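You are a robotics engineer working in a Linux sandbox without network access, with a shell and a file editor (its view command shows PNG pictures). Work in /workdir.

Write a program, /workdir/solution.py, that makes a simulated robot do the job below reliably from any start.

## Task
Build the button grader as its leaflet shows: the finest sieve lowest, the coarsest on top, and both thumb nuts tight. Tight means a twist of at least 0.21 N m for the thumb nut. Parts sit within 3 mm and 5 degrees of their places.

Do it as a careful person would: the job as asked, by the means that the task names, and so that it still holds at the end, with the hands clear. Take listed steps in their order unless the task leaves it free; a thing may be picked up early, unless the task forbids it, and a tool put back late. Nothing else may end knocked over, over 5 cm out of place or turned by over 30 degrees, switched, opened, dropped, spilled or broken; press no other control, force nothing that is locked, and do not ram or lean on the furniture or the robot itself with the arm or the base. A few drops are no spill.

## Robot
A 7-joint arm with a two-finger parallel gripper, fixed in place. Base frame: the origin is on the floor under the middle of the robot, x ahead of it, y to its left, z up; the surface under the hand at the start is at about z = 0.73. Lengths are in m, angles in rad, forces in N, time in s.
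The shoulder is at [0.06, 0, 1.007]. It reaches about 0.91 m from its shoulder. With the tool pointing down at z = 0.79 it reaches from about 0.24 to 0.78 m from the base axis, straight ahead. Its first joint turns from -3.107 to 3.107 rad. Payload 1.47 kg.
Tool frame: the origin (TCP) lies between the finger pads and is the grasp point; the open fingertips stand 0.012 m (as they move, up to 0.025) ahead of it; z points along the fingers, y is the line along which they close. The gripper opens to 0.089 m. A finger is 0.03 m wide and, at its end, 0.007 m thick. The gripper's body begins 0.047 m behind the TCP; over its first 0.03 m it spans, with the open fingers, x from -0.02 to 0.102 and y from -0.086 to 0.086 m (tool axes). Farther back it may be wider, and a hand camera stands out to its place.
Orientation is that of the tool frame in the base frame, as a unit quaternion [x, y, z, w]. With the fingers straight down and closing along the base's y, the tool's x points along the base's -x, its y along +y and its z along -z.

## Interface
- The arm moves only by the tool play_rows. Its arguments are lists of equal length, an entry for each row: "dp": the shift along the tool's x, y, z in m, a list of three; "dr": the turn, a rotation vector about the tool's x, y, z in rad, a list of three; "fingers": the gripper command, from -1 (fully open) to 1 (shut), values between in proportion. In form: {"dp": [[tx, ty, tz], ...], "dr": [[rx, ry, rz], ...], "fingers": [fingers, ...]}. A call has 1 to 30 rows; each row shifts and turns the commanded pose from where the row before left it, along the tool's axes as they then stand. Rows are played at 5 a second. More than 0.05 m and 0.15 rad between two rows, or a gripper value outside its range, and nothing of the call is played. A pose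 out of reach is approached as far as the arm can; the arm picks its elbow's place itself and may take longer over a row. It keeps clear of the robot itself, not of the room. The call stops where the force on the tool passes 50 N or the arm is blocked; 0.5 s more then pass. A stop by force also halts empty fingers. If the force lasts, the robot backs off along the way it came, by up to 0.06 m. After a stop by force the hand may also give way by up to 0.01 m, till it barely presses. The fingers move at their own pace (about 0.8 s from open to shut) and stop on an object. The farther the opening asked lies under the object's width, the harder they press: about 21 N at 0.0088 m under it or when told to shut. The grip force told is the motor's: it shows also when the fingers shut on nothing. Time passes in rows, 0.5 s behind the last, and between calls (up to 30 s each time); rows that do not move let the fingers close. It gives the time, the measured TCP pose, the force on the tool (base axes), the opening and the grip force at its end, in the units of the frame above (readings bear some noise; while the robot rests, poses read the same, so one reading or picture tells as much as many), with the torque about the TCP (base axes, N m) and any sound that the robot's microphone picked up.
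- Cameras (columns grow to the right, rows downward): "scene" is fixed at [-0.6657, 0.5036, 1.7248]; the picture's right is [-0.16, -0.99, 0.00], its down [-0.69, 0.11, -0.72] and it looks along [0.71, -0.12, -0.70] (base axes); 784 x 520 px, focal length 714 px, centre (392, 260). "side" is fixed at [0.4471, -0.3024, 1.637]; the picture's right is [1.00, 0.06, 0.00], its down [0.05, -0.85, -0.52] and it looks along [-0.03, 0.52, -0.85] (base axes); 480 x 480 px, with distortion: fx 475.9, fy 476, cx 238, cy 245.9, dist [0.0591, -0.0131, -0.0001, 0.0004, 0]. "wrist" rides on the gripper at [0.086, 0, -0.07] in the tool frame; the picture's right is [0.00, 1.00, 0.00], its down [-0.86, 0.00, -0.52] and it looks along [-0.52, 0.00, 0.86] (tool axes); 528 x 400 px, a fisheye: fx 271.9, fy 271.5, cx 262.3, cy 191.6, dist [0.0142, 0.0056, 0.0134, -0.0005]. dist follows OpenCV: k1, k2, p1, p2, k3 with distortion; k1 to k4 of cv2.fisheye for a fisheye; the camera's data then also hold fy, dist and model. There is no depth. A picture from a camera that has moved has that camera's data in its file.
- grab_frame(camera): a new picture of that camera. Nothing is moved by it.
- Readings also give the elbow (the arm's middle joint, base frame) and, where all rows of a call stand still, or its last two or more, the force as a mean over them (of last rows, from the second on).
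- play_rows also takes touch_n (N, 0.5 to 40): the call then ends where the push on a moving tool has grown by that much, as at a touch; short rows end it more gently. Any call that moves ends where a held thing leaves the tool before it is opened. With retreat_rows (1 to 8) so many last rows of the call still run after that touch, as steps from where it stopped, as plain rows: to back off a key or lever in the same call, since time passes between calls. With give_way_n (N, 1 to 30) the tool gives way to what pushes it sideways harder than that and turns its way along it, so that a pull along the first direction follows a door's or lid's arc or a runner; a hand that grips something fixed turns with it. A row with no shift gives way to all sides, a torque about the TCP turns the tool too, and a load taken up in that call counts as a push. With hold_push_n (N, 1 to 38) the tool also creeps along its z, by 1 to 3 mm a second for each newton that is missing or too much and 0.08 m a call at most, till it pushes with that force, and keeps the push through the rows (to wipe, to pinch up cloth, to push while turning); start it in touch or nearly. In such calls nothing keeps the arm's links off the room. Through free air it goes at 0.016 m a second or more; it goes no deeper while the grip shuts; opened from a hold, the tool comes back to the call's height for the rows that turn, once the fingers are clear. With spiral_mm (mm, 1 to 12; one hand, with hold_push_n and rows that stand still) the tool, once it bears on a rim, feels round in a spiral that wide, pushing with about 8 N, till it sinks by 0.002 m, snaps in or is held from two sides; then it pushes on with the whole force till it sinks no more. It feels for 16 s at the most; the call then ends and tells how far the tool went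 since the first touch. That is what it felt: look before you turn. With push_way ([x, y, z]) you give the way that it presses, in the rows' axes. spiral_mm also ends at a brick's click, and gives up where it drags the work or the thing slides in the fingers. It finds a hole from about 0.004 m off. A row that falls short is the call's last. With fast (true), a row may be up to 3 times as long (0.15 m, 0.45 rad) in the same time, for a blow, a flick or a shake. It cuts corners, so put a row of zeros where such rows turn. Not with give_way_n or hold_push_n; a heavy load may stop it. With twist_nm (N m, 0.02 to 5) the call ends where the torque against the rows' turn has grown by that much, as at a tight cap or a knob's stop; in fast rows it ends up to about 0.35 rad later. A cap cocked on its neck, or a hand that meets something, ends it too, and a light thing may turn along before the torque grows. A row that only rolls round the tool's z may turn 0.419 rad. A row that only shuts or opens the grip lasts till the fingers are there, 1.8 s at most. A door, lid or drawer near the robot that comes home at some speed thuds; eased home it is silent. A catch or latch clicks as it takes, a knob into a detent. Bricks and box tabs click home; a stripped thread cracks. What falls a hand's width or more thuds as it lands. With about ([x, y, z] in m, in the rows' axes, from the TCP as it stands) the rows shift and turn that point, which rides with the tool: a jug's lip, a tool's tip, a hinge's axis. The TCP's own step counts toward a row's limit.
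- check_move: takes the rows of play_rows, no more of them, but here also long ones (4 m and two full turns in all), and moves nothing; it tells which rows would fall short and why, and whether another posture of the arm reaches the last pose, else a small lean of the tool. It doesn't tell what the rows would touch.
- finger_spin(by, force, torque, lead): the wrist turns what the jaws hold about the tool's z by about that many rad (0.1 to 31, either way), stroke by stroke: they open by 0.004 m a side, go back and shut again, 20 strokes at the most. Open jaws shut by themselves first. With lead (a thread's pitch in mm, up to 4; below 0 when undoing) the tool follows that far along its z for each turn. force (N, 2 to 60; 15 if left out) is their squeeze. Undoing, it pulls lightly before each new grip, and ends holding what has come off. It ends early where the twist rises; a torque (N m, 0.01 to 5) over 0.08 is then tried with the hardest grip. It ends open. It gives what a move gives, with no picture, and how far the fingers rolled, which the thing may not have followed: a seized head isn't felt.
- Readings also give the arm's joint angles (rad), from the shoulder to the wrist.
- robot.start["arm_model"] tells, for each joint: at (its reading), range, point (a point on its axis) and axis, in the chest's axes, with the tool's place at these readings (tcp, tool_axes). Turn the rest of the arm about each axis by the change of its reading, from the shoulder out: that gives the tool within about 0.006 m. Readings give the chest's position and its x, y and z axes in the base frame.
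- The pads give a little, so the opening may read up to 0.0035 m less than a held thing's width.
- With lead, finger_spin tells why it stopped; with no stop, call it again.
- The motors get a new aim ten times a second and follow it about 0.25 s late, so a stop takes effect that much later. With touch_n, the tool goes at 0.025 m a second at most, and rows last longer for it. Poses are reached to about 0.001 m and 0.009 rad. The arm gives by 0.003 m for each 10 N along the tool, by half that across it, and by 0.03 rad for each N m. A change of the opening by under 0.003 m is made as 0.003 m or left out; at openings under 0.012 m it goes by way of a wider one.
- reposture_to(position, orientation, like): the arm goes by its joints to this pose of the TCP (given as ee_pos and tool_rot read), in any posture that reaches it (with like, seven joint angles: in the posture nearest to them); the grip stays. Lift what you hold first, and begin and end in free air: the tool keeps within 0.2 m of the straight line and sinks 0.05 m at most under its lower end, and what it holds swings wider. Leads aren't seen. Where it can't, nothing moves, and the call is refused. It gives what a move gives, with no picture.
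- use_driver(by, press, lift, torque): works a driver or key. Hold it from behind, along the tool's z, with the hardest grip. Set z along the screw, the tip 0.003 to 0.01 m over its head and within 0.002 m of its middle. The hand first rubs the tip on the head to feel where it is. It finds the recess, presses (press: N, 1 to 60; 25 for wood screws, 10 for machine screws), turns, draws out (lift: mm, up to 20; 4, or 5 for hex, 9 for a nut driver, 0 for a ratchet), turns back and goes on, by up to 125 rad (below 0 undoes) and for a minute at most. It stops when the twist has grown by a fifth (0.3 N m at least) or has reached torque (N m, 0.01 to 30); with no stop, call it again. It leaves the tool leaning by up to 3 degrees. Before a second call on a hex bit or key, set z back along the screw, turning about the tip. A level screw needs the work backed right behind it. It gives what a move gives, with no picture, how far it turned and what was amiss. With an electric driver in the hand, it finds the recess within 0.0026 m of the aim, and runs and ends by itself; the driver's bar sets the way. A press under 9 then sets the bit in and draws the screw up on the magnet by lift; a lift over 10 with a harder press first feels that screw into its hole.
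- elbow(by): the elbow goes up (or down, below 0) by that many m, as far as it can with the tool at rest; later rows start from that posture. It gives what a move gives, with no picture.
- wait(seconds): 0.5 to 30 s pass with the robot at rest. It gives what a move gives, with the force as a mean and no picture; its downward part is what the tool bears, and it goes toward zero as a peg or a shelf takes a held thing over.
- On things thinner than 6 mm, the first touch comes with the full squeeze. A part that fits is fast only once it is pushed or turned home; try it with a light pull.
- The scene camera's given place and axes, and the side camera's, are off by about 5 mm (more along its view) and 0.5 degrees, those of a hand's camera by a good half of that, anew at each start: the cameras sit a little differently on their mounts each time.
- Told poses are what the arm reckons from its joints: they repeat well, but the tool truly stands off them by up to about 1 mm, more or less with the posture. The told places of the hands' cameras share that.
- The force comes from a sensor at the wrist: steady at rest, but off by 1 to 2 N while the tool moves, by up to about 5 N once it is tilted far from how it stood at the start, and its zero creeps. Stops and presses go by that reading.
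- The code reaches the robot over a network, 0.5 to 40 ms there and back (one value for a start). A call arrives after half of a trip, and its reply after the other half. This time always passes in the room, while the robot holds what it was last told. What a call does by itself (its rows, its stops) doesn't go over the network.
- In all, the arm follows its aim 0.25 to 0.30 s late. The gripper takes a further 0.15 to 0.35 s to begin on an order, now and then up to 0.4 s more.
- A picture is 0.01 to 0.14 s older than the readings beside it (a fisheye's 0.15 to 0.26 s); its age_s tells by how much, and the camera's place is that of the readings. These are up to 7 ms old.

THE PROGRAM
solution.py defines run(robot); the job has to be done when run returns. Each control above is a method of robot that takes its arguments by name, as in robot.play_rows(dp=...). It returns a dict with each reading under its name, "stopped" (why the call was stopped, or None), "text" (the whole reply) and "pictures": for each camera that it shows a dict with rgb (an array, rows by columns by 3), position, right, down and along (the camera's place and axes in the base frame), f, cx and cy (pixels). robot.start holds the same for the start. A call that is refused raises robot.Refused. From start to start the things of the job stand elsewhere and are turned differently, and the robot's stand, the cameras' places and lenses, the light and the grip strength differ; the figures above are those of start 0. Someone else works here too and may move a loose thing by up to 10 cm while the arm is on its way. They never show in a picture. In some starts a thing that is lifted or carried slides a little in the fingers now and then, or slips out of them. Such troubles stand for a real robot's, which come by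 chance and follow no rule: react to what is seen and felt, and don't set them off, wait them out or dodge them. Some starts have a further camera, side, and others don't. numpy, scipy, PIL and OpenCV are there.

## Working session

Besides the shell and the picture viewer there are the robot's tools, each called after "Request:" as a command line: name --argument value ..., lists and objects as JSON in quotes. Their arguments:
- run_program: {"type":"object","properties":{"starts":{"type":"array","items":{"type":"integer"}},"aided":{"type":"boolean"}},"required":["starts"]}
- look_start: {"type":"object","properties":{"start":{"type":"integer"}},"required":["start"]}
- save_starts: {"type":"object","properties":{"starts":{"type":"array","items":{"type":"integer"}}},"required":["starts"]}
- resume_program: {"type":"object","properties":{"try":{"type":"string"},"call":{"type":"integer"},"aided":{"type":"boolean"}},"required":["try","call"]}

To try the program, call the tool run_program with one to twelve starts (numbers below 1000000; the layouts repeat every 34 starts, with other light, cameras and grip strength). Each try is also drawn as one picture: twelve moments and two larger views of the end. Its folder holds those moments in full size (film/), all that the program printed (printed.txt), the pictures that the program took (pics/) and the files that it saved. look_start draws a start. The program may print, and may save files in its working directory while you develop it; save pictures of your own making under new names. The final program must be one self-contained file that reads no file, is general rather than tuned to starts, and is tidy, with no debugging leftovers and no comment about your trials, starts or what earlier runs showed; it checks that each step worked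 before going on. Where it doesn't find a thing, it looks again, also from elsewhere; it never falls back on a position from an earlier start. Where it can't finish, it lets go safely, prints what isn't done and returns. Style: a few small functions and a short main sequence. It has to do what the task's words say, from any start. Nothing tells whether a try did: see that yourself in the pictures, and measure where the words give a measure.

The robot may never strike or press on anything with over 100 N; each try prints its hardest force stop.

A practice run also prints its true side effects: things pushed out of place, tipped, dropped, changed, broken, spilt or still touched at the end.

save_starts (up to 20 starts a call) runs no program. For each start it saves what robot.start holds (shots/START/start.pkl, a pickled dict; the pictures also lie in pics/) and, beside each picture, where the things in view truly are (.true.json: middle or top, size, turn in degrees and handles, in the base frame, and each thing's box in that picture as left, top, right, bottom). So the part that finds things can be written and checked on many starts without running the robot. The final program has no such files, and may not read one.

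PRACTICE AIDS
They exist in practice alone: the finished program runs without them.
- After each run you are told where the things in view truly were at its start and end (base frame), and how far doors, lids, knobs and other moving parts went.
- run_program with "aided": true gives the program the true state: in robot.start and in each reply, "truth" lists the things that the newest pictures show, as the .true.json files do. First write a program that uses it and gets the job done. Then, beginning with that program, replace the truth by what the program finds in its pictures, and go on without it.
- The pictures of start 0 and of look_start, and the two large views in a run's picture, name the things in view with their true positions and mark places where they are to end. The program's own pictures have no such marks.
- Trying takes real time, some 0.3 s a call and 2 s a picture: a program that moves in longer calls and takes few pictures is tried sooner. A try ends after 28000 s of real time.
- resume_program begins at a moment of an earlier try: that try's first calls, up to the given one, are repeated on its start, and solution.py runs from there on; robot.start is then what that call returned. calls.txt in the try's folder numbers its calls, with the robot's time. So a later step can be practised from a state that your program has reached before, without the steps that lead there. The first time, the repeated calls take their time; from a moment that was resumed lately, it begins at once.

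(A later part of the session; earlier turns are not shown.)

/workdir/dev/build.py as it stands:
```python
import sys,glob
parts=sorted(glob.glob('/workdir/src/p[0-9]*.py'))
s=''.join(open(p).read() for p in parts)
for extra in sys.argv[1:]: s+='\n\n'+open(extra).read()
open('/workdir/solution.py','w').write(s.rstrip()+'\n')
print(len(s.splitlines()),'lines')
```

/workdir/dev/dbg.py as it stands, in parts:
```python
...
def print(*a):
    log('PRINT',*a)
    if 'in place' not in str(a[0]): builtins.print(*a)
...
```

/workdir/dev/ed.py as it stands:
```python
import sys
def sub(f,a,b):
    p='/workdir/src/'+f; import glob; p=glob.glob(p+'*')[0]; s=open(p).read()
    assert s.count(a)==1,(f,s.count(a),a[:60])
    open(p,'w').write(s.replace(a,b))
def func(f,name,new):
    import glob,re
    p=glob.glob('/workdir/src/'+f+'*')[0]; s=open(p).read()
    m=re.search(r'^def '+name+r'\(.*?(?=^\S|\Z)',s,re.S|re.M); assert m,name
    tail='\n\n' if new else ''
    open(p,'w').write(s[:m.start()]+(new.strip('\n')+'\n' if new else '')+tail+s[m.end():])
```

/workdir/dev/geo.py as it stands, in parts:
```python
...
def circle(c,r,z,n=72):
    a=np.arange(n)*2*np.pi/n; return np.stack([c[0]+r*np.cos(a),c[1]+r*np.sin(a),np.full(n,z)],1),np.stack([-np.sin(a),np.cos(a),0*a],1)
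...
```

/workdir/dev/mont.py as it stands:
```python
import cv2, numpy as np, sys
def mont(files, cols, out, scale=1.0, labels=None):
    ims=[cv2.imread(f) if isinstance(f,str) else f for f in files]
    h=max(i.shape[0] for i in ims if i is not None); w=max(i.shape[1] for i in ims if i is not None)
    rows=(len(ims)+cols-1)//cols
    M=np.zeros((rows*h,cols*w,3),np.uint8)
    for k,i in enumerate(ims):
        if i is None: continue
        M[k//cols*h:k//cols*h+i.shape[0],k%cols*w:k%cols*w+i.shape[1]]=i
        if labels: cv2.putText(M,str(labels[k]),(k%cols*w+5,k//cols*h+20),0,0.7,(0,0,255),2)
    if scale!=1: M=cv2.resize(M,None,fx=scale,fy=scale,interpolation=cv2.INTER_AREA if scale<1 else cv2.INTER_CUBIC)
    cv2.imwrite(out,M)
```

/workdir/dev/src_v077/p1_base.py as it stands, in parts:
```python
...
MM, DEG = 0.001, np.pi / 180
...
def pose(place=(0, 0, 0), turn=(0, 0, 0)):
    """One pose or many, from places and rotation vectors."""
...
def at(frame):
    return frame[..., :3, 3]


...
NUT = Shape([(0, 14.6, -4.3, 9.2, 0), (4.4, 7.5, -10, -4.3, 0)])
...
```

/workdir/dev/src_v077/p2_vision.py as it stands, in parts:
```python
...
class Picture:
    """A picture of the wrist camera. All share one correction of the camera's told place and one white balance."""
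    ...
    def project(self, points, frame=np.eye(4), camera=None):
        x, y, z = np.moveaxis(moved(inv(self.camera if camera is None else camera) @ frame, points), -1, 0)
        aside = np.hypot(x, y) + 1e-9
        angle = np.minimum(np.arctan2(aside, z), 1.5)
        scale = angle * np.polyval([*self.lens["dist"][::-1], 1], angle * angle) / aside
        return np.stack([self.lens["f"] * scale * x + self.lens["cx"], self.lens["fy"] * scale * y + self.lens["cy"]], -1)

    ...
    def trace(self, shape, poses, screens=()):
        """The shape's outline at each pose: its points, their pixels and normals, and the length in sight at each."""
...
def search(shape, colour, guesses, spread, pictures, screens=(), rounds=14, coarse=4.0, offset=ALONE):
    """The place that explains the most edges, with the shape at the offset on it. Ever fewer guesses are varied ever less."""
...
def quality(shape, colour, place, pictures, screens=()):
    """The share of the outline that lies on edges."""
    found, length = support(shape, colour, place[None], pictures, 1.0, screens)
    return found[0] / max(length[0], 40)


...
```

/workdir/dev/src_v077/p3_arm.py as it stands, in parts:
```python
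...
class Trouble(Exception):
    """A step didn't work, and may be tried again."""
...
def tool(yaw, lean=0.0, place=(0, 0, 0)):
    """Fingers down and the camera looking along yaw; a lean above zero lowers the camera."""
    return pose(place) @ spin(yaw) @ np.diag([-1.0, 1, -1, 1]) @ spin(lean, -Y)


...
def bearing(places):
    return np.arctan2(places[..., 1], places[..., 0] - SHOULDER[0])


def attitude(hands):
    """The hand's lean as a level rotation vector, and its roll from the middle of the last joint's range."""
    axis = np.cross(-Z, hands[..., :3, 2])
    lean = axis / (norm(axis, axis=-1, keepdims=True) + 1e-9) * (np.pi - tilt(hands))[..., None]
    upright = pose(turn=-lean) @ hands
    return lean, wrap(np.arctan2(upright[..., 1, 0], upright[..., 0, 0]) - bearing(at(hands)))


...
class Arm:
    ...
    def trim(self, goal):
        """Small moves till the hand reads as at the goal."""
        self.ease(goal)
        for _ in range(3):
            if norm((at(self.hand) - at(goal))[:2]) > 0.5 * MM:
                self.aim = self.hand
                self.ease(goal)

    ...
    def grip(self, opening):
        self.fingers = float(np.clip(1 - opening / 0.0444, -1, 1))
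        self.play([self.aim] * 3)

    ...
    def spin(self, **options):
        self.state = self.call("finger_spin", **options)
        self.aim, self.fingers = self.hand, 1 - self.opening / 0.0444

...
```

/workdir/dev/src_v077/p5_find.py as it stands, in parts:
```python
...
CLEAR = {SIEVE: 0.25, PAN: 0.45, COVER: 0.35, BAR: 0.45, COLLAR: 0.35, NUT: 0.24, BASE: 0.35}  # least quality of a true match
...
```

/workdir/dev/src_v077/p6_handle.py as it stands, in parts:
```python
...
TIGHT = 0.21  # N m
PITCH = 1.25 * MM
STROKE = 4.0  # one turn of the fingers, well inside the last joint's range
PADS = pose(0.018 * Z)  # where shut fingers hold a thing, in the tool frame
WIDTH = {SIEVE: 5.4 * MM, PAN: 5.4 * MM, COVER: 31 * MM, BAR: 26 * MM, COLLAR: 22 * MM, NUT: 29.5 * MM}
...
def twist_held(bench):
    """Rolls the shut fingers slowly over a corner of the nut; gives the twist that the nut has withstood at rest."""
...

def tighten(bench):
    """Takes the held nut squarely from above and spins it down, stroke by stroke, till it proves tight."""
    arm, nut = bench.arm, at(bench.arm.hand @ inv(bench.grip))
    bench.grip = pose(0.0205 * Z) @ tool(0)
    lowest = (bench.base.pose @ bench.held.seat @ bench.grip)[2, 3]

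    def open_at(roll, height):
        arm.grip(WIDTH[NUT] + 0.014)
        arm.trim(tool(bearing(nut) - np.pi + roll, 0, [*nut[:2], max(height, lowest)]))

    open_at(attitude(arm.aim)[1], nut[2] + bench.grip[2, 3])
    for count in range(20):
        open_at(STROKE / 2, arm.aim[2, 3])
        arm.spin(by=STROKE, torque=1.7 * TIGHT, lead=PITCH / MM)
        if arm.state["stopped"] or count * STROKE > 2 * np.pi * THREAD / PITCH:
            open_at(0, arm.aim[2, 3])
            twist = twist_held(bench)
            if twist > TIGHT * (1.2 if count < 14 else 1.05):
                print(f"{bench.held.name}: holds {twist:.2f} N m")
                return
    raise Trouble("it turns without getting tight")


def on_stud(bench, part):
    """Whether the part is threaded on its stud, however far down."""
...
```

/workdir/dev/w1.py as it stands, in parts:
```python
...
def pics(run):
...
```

```bash
cd /workdir; ls runs/077_start10202/pics/*.png | sed 's/.*pics.//' | tail -32 | tr '\n' ' '; cat dev/w1.py; cat src/p2*.py | sed -n 1,230p
```

```text
368_wrist.png 371_wrist.png 374_wrist.png 378_wrist.png 385_wrist.png 388_wrist.png 395_wrist.png 399_wrist.png 403_wrist.png 406_wrist.png 410_wrist.png 416_wrist.png 419_wrist.png 521_wrist.png 524_wrist.png 527_wrist.png 530_wrist.png 534_wrist.png 615_wrist.png 618_wrist.png 622_wrist.png 625_wrist.png 630_wrist.png 636_wrist.png 639_wrist.png 734_wrist.png 737_wrist.png 740_wrist.png 744_wrist.png 748_wrist.png 850_wrist.png 854_wrist.png import sys,json,glob,os
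exec(''.join(open(p).read() for p in sorted(glob.glob('/workdir/src/p[0-9]*.py'))))
from mont import mont
np.set_printoptions(suppress=True,linewidth=220,precision=1)
def pics(run):
    out={}
    for f in sorted(glob.glob(f'/workdir/runs/{run}/pics/*_wrist.png')):
        d=json.load(open(f[:-3]+'json')); d['rgb']=cv2.imread(f)[:,:,::-1]
        R=np.column_stack([d['right'],d['down'],d['along']])
        Rc=np.column_stack([[0,1,0],[-0.857,0,-0.515],[-0.515,0,0.857]])
        H=np.eye(4); H[:3,:3]=Rotation.from_matrix(R@Rc.T).as_matrix(); H[:3,3]=np.array(d['position'])-H[:3,:3]@CAMERA
        out[int(os.path.basename(f)[:3])]=(d,H)
    return out
# ---------------------------------------------------------------- vision

HUES = {"red": (2, 11, 0.4), "orange": (25, 8, 0.55), "yellow": (46, 8, 0.55), "green": (132, 22, 0.35),
        "blue": (220, 22, 0.35), "brass": (62, 34, 0.58)}  # hue, its range, least saturation


def sample(image, uv):
    flat = uv.reshape(-1, uv.shape[-2], 2).astype(np.float32)
    return cv2.remap(image, flat, None, cv2.INTER_LINEAR).reshape(uv.shape[:-1] + image.shape[2:])


class Picture:
    """A picture of the wrist camera. All share one correction of the camera's told place and one white balance."""

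    correction = np.eye(4)
    balance = np.ones(3, np.float32)

    def __init__(self, data, hand, opening):
        self.lens, self.hand, self.fields = data, hand, {}
        self.rgb = cv2.GaussianBlur(data["rgb"].astype(np.float32), (0, 0), 0.6)
        axes = Rotation.from_matrix(np.column_stack([data["right"], data["down"], data["along"]]))
        self.told = pose(data["position"], axes.as_rotvec())
        free = np.zeros(self.rgb.shape[:2], np.uint8)
        cv2.circle(free, (round(data["cx"]), round(data["cy"])), 295, 1, -1)
        free[345:] = 0
        for side, (thick, near, far) in itertools.product((-1, 1), [(7, 0, 20), (13, 17, 50), (60, 48, 90)]):
            corners = grid([-15, 15], [0, thick], [-far, -near]) * MM + [0, opening / 2, fingertip(opening)]
            uv = self.project(moved(hand, corners * [1, side, 1]))
            cv2.fillConvexPoly(free, cv2.convexHull(uv.round().astype(np.int32)), 0)
        self.free = cv2.erode(free, np.ones((7, 7)), borderValue=0).astype(np.float32)

    @property
    def camera(self):
        return self.told @ Picture.correction

    def project(self, points, frame=np.eye(4), camera=None):
        x, y, z = np.moveaxis(moved(inv(self.camera if camera is None else camera) @ frame, points), -1, 0)
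        aside = np.hypot(x, y) + 1e-9
        angle = np.minimum(np.arctan2(aside, z), 1.5)
        scale = angle * np.polyval([*self.lens["dist"][::-1], 1], angle * angle) / aside
        return np.stack([self.lens["f"] * scale * x + self.lens["cx"], self.lens["fy"] * scale * y + self.lens["cy"]], -1)

    def tint(self, colour):
        """How well each pixel fits the colour, from 0 to 1."""
        if colour not in self.fields:
            rgb = self.rgb * Picture.balance
            hue, saturation, value = np.moveaxis(cv2.cvtColor(rgb, cv2.COLOR_RGB2HSV), -1, 0)
            usual = float(np.median(rgb.min(2)[self.free > 0]))
            if colour in HUES:
                middle, spread, least = HUES[colour]
                fit = ramp(abs((hue - middle + 180) % 360 - 180), spread + 4, spread - 2) * ramp(saturation, least - 0.08, least + 0.08)
            elif colour == "white":
                fit = ramp(rgb.min(2) / usual, 1.0, 1.8) * ramp(saturation, 0.32, 0.22)
            else:
                fit = ramp(value / usual, 0.95, 0.7) * ramp(saturation, 0.4, 0.25)
            self.fields[colour] = (fit * self.free).astype(np.float32)
        return self.fields[colour]

    def edges(self, colour, blur):
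        """The edges' normals as vectors of twice their angle, blurred; with a hue, only edges beside that hue."""
        if (colour, blur) not in self.fields:
            if blur:
                field = cv2.GaussianBlur(self.edges(colour, 0), (0, 0), blur) * (2.5 * blur)
            else:
                gx, gy = (cv2.Sobel(self.rgb, -1, *order) / 8 for order in [(1, 0), (0, 1)])
                strength = np.sqrt((gx * gx + gy * gy).mean(2)) + 1e-3
                thin = cv2.Canny((gx * 8).astype(np.int16), (gy * 8).astype(np.int16), 8, 14, L2gradient=True) > 0
                weight = thin * self.free / (strength * (strength + 0.03 * float(np.median(self.rgb))))
                if colour in HUES:
                    weight *= cv2.dilate(self.tint(colour), np.ones((7, 7)))
                field = np.dstack([(gx * gx - gy * gy).mean(2), 2 * (gx * gy).mean(2)]) * weight[..., None]
            self.fields[colour, blur] = field
        return self.fields[colour, blur]

    def trace(self, shape, poses, screens=()):
        """The shape's outline at each pose: its points, their pixels and normals, and the length in sight at each."""
        points, steps, seen = shape.outline(moved(inv(poses), at(self.camera)[None])[:, 0])
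        uv = self.project(points, poses)
        along = self.project(points + 0.1 * steps, poses) - uv
        length = norm(along, axis=-1) + 1e-9
        middle = at(poses).mean(0)
        sight = np.linspace(at(self.camera), middle, 30)
        cone = np.linspace(5 * MM, 5 * MM + shape.size + norm(at(poses) - middle, axis=1).max(), 30)
        for screen, place in screens:
            if (screen.distance(moved(inv(place), sight)) < cone).any():
                seen &= ~screen.blocks(moved(inv(place) @ poses, points), at(inv(place) @ self.camera))
        return points, uv, along[..., ::-1] * [1, -1] / length[..., None], 10 * length * seen * (sample(self.free, uv) > 0.5)


def support(shape, colour, poses, pictures, blur=1.0, screens=()):
    """For each pose: the length of outline that lies on edges in the pictures, and the length in sight."""
    found = length = 0
    for picture in pictures:
        _, uv, normal, piece = picture.trace(shape, poses, screens)
        field, nx, ny = sample(picture.edges(colour, blur), uv), normal[..., 0], normal[..., 1]
        found = found + (piece * np.minimum(field[..., 0] * (nx * nx - ny * ny) + field[..., 1] * 2 * nx * ny, 1)).sum(1)
        length = length + piece.sum(1)
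    return found, length


def search(shape, colour, guesses, spread, pictures, screens=(), rounds=14, coarse=4.0, offset=ALONE):
    """The place that explains the most edges, with the shape at the offset on it. Ever fewer guesses are varied ever less."""
    def scores(places, blur):
        found, length = support(shape, colour, places @ offset, pictures, blur, screens)
        return found - 0.2 * length

    places = np.array(guesses)
    if len(places) > 300:
        score = np.concatenate([scores(batch, coarse) for batch in np.array_split(places, len(places) // 300)])
        places = places[np.argsort(-score)[:150]]
    for done in np.linspace(0, 1, rounds):
        blur = float(max(1, 2 ** round(np.log2(coarse) * (1 - 1.3 * done))))
        steps = RANDOM.normal(size=(len(places), max(200 // len(places), 6), 6)) * spread * 0.08 ** done
        steps[:, 0] = 0
        trials = places[:, None] @ nudge(steps * RANDOM.uniform(0.3, 1, steps.shape[:2] + (1,)))
        score = scores(trials.reshape(-1, 4, 4), blur).reshape(len(places), -1)
        kept = np.argsort(-score.max(1))[:max(2, int(len(places) * 0.8))]
        places = trials[kept, score.argmax(1)[kept]]
    return places[0]


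def edge_offsets(picture, uv, normal, reach):
    """How far along each normal the nearest clear edge lies, and how far that is to be trusted."""
    along = np.arange(-reach - 1, reach + 1.1, 0.25)
    profile = sample(picture.rgb, uv[:, None] + normal[:, None] * along[:, None])
    slope = norm(profile[:, 6:] - profile[:, :-6], axis=2)
    before, middle, after, along = slope[:, :-2], slope[:, 1:-1], slope[:, 2:], along[4:-4]
    peaks = middle * (middle >= before) * (middle > after)
    best = np.arange(len(uv)), np.argmax(peaks * np.exp(-2 * (along / reach) ** 2), 1)
    shift = 0.125 * (before - after)[best] / np.minimum((before - 2 * middle + after)[best], -1e-6)
    return along[best[1]] + shift, peaks[best] ** 2 / (peaks[best] ** 2 + 30 ** 2)


def polish(bodies, place, spread, pictures, screens=(), reach=2.0, calibrate=False):
    """Least squares of the outlines' distances to edges. The bodies are (shape, pose on the place) and move as one."""
    spread = np.r_[spread, np.repeat([4 * MM, 0.7 * DEG], 3) * calibrate]
    free = np.flatnonzero(spread)
    change, correction = np.zeros(12), Picture.correction
    for _ in range(6):
        tries = change + np.vstack([np.zeros(12), 1e-3 * np.diag(spread)[free]])
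        places, corrections = place @ nudge(tries), correction @ nudge(tries[:, 6:])
        Picture.correction = corrections[0]
        matrix, pull = np.eye(len(free)), -change[free] / spread[free]
        for picture, (shape, offset) in itertools.product(pictures, bodies):
            others = [*screens, *((other, places[0] @ where) for other, where in bodies if where is not offset)]
            points, uv, normal, piece = (a[0] for a in picture.trace(shape, places[:1] @ offset, others))
            seen = piece > 0.3
            if seen.any():
                miss, trust = edge_offsets(picture, uv[seen], normal[seen], reach)
                shifted = picture.project(points[seen], places[1:] @ offset, picture.told @ corrections[1:])
                slopes = ((shifted - uv[seen]) * normal[seen]).sum(2) / 1e-3
                weight = trust * np.minimum(piece[seen], 6) / 3 / (1 + (3 * miss / reach) ** 2) ** 2
                matrix, pull = matrix + slopes * weight @ slopes.T, pull + slopes @ (weight * miss)
        change[free] += np.linalg.solve(matrix, pull) * spread[free]
    return place @ nudge(change)


def blobs(colour, radii, pictures, frame, half, screens=()):
    """Places on the frame's plane where an annulus of the colour stands out from its surroundings, with their contrast."""
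    cell = 2.5 * MM
    xs, ys = (np.arange(-h, h, cell) for h in half)
    points = moved(frame, grid(xs, ys, [0])).reshape(len(xs), len(ys), 3)
    total = seen = 0
    for picture in pictures:
        uv, eye = picture.project(points), at(picture.camera)
        tint, weight = sample(picture.tint(colour), uv), norm(points - eye, axis=2) ** -4
        lit = tint > 0.02
        for shape, place in screens:
            local = moved(inv(place), points[lit])
            weight[lit] *= ~shape.blocks(local, at(inv(place) @ picture.camera)) & (shape.distance(local) > 3 * MM)
        total, seen = total + weight * tint, seen + weight * sample(picture.free, uv)
    inner, outer = radii
    span = np.arange(-round(1.7 * outer / cell) - 1, round(1.7 * outer / cell) + 2) * cell
    away = np.hypot(span, span[:, None])
    part, around = (away >= inner) & (away <= outer), (away > max(1.3 * outer, outer + 6 * MM)) & (away <= span[-1])
    sector = np.round(np.arctan2(span, span[:, None]) * 4 / np.pi) % 8
    masks = [part] + [around & (sector == k) for k in range(8)]
    inside, *beside = (cv2.filter2D(total / (seen + 1e-9), -1, mask / mask.sum()) for mask in masks)
    contrast = inside - np.sort(beside, 0)[-2:].mean(0)
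    peaks = (contrast == cv2.dilate(contrast, (away <= 1.5 * outer).astype(np.uint8))) & (contrast > 0.08)
    return sorted(zip(contrast[peaks], points[peaks]), key=lambda peak: -peak[0])


def quality(shape, colour, place, pictures, screens=()):
    """The share of the outline that lies on edges."""
    found, length = support(shape, colour, place[None], pictures, 1.0, screens)
    return found[0] / max(length[0], 40)


def mesh_turn(place, pictures):
    """By how much a sieve's wires are turned from the axes of its pose, within 45 degrees."""
    span = np.arange(-38, 38, 0.5) * MM
    points, angles, energy = grid(span, span, [-12 * MM]), np.arange(0, 180, 0.5) * DEG, 0
    for picture in pictures:
        uv = picture.project(points, place).reshape(len(span), len(span), 2)
        thin = cv2.morphologyEx(sample(picture.rgb, uv).mean(2), cv2.MORPH_TOPHAT, cv2.getStructuringElement(cv2.MORPH_ELLIPSE, (11, 11)))
        wires = (thin.clip(0, 25) - cv2.GaussianBlur(thin.clip(0, 25), (0, 0), 4)) * sample(picture.free, uv)
        seen = (norm(points[:, :2], axis=1) < 38 * MM) & ~SIEVE.blocks(points, at(inv(place) @ picture.camera))
        strips = (np.stack([np.cos(angles), np.sin(angles)], 1) @ points[seen, :2].T / 0.0007 + 60).astype(int)
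        energy = energy + np.array([(np.bincount(strip, wires.ravel()[seen]) ** 2).sum() for strip in strips])
    energy = energy.reshape(2, -1).sum(0)
    return wrap(4 * angles[np.argmax(sum(np.roll(energy, shift) for shift in range(-3, 4)))]) / 4


def label_turn(place, pictures, screens):
    """The quarter turn that brings the -y axis of a sieve's pose to its white label, or None while that is unseen."""
    def wall(middle, half):
        angle, z = grid((middle + np.linspace(-half, half, 9)) * DEG, np.linspace(0, 7, 4) * MM).T
        return np.stack([0.05 * np.sin(angle), -0.05 * np.cos(angle), z], 1)

    colourful = np.ones(4)
    for quarter, picture in itertools.product(range(4), pictures):
        side = place @ spin(quarter * np.pi / 2)
        way = at(inv(side) @ picture.camera) + 0.05 * Y
        patches = np.array([wall(0, 14), wall(np.copysign(28, way[0]), 6)])
        uv = picture.project(patches, side)
        seen = sample(picture.free, uv) > 0.5
        for shape, where in screens:
            seen &= ~shape.blocks(moved(inv(where) @ side, patches), at(inv(where) @ picture.camera))
        if -way[1] > 0.2 * norm(way) and seen.mean(1).min() > 0.7:
            rgb = sample(picture.rgb, uv) * Picture.balance + 1
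            label, beside = np.median(1 - rgb.min(2) / rgb.max(2), 1)
            colourful[quarter] = min(colourful[quarter], label / beside)
    return np.argmin(colourful) * np.pi / 2 if colourful.min() < 0.58 else None
```

```bash
cd /workdir/dev; cat > w9.py <<'EOF'
exec(open('w1.py').read())
P=pics('077_start10202')
ims=[]
for k,xy in [(521,(0.546,0.371)),(615,(0.546,0.371)),(734,(0.443,0.477)),(850,(0.443,0.477))]:
    d,H=P[k]; p=Picture(d,H,0.0435)
    nut=pose([*xy,0.95])
    sp=np.array([4*MM,4*MM,0,0,0,0])
    f=search(NUT,'brass',[nut],sp,[p],(),10,2.0)
    print(k,'hand',at(H)*1000,'roll',attitude(H)[1],'q',round(quality(NUT,'brass',f,[p]),3),'q none',round(quality(NUT,None,f,[p]),3),at(f)*1000,'thr',0.7*CLEAR[NUT])
    im=d['rgb'].copy(); _,uv,_,piece=p.trace(NUT,f[None])
    big=cv2.resize(im,None,fx=3,fy=3,interpolation=cv2.INTER_CUBIC)
    for u,pc in zip(uv[0],piece[0]):
        if pc>0.3: cv2.circle(big,tuple((u*3+1).round().astype(int)),1,(255,0,0),-1)
    c=(p.project(at(f)[None])[0]*3).astype(int)
    ims.append(big[max(c[1]-200,0):max(c[1]-200,0)+400,c[0]-200:c[0]+200])
cv2.imwrite('a.png',np.hstack(ims)[:,:,::-1])
EOF
python w9.py
```

```text
521 hand [ 547.3  373.  1031.3] roll -0.6941494807891573 q 0.425 q none 0.535 [546.1 374.9 950. ] thr 0.16799999999999998
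615 hand [ 547.7  373.4 1026.9] roll -0.7033948010544782 q 0.363 q none 0.456 [546. 374. 950.] thr 0.16799999999999998
734 hand [ 443.2  476.6 1029.5] roll -0.7017855222849514 q 0.532 q none 0.594 [441.9 479.6 950. ] thr 0.16799999999999998
850 hand [ 443.5  477.3 1026.3] roll -0.6992701936207943 q 0.491 q none 0.549 [442.1 480.1 950. ] thr 0.16799999999999998
```

View /workdir/dev/a.png

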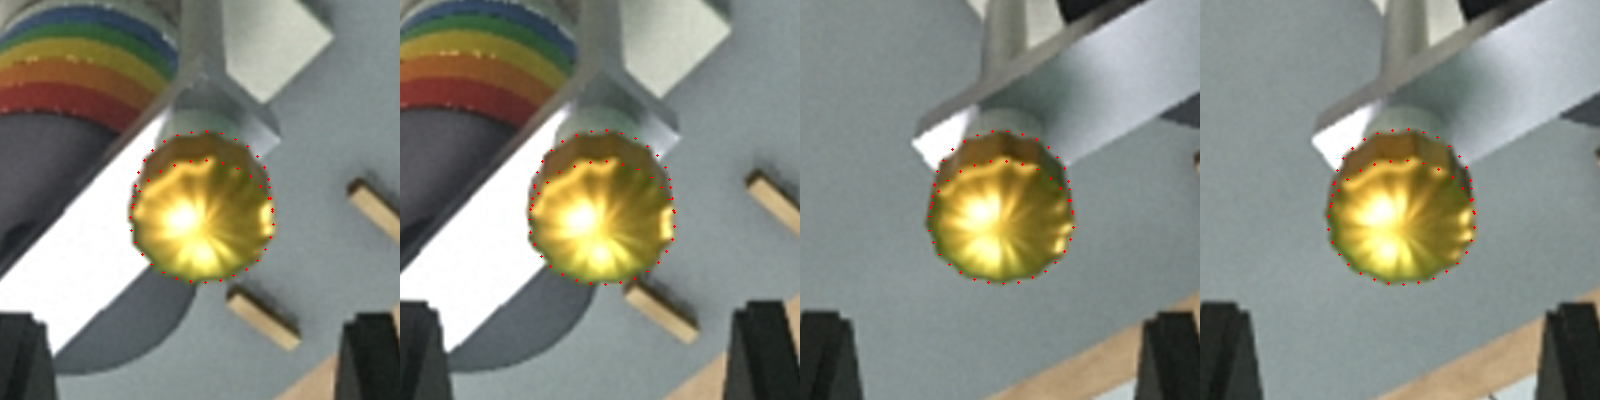

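```bash
cd /workdir/dev; python - <<'EOF'
from ed import *
func('p6','tighten','''
def tighten(bench):
    """Takes the held nut squarely from above and spins it down, stroke by stroke, till it proves tight."""
    arm, part = bench.arm, bench.held
    nut, seat = at(arm.hand @ inv(bench.grip)), at(bench.base.pose @ part.seat)
    heights = np.maximum(nut[2] - np.arange(21) * STROKE / (2 * np.pi) * PITCH, seat[2])
    bench.grip = tool(0, 0, 0.0205 * Z)

    def open_at(roll, height):
        arm.grip(WIDTH[NUT] + 0.014)
        arm.trim(pose([*nut[:2], height], Z * (bearing(nut) - np.pi + roll)) @ bench.grip)

    open_at(attitude(arm.aim)[1], heights[0])
    for count in range(20):
        open_at(STROKE / 2, heights[count])
        arm.spin(by=STROKE, torque=1.7 * TIGHT, lead=PITCH / MM)
        if arm.state["stopped"] or heights[count] <= seat[2]:
            open_at(0, heights[count + 1])
            twist = twist_held(bench)
            if twist > TIGHT * (1.2 if count < 14 else 1.05):
                print(f"{part.name}: holds {twist:.2f} N m")
                return
    raise Trouble("it turns without getting tight")
''')
sub('p6',"STROKE = 4.0  # one turn of the fingers, well inside the last joint's range","STROKE = 4.0  # the fingers' roll in one stroke on a nut, well inside the last joint's range")
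EOF
python build.py; python -c "print([(n, n%34) for n in [13602,13603,13604,13605,13609,13610,13613,13616,13620,13623,13630,13632]])"
```

```text
1334 lines
[(13602, 2), (13603, 3), (13604, 4), (13605, 5), (13609, 9), (13610, 10), (13613, 13), (13616, 16), (13620, 20), (13623, 23), (13630, 30), (13632, 32)]
```

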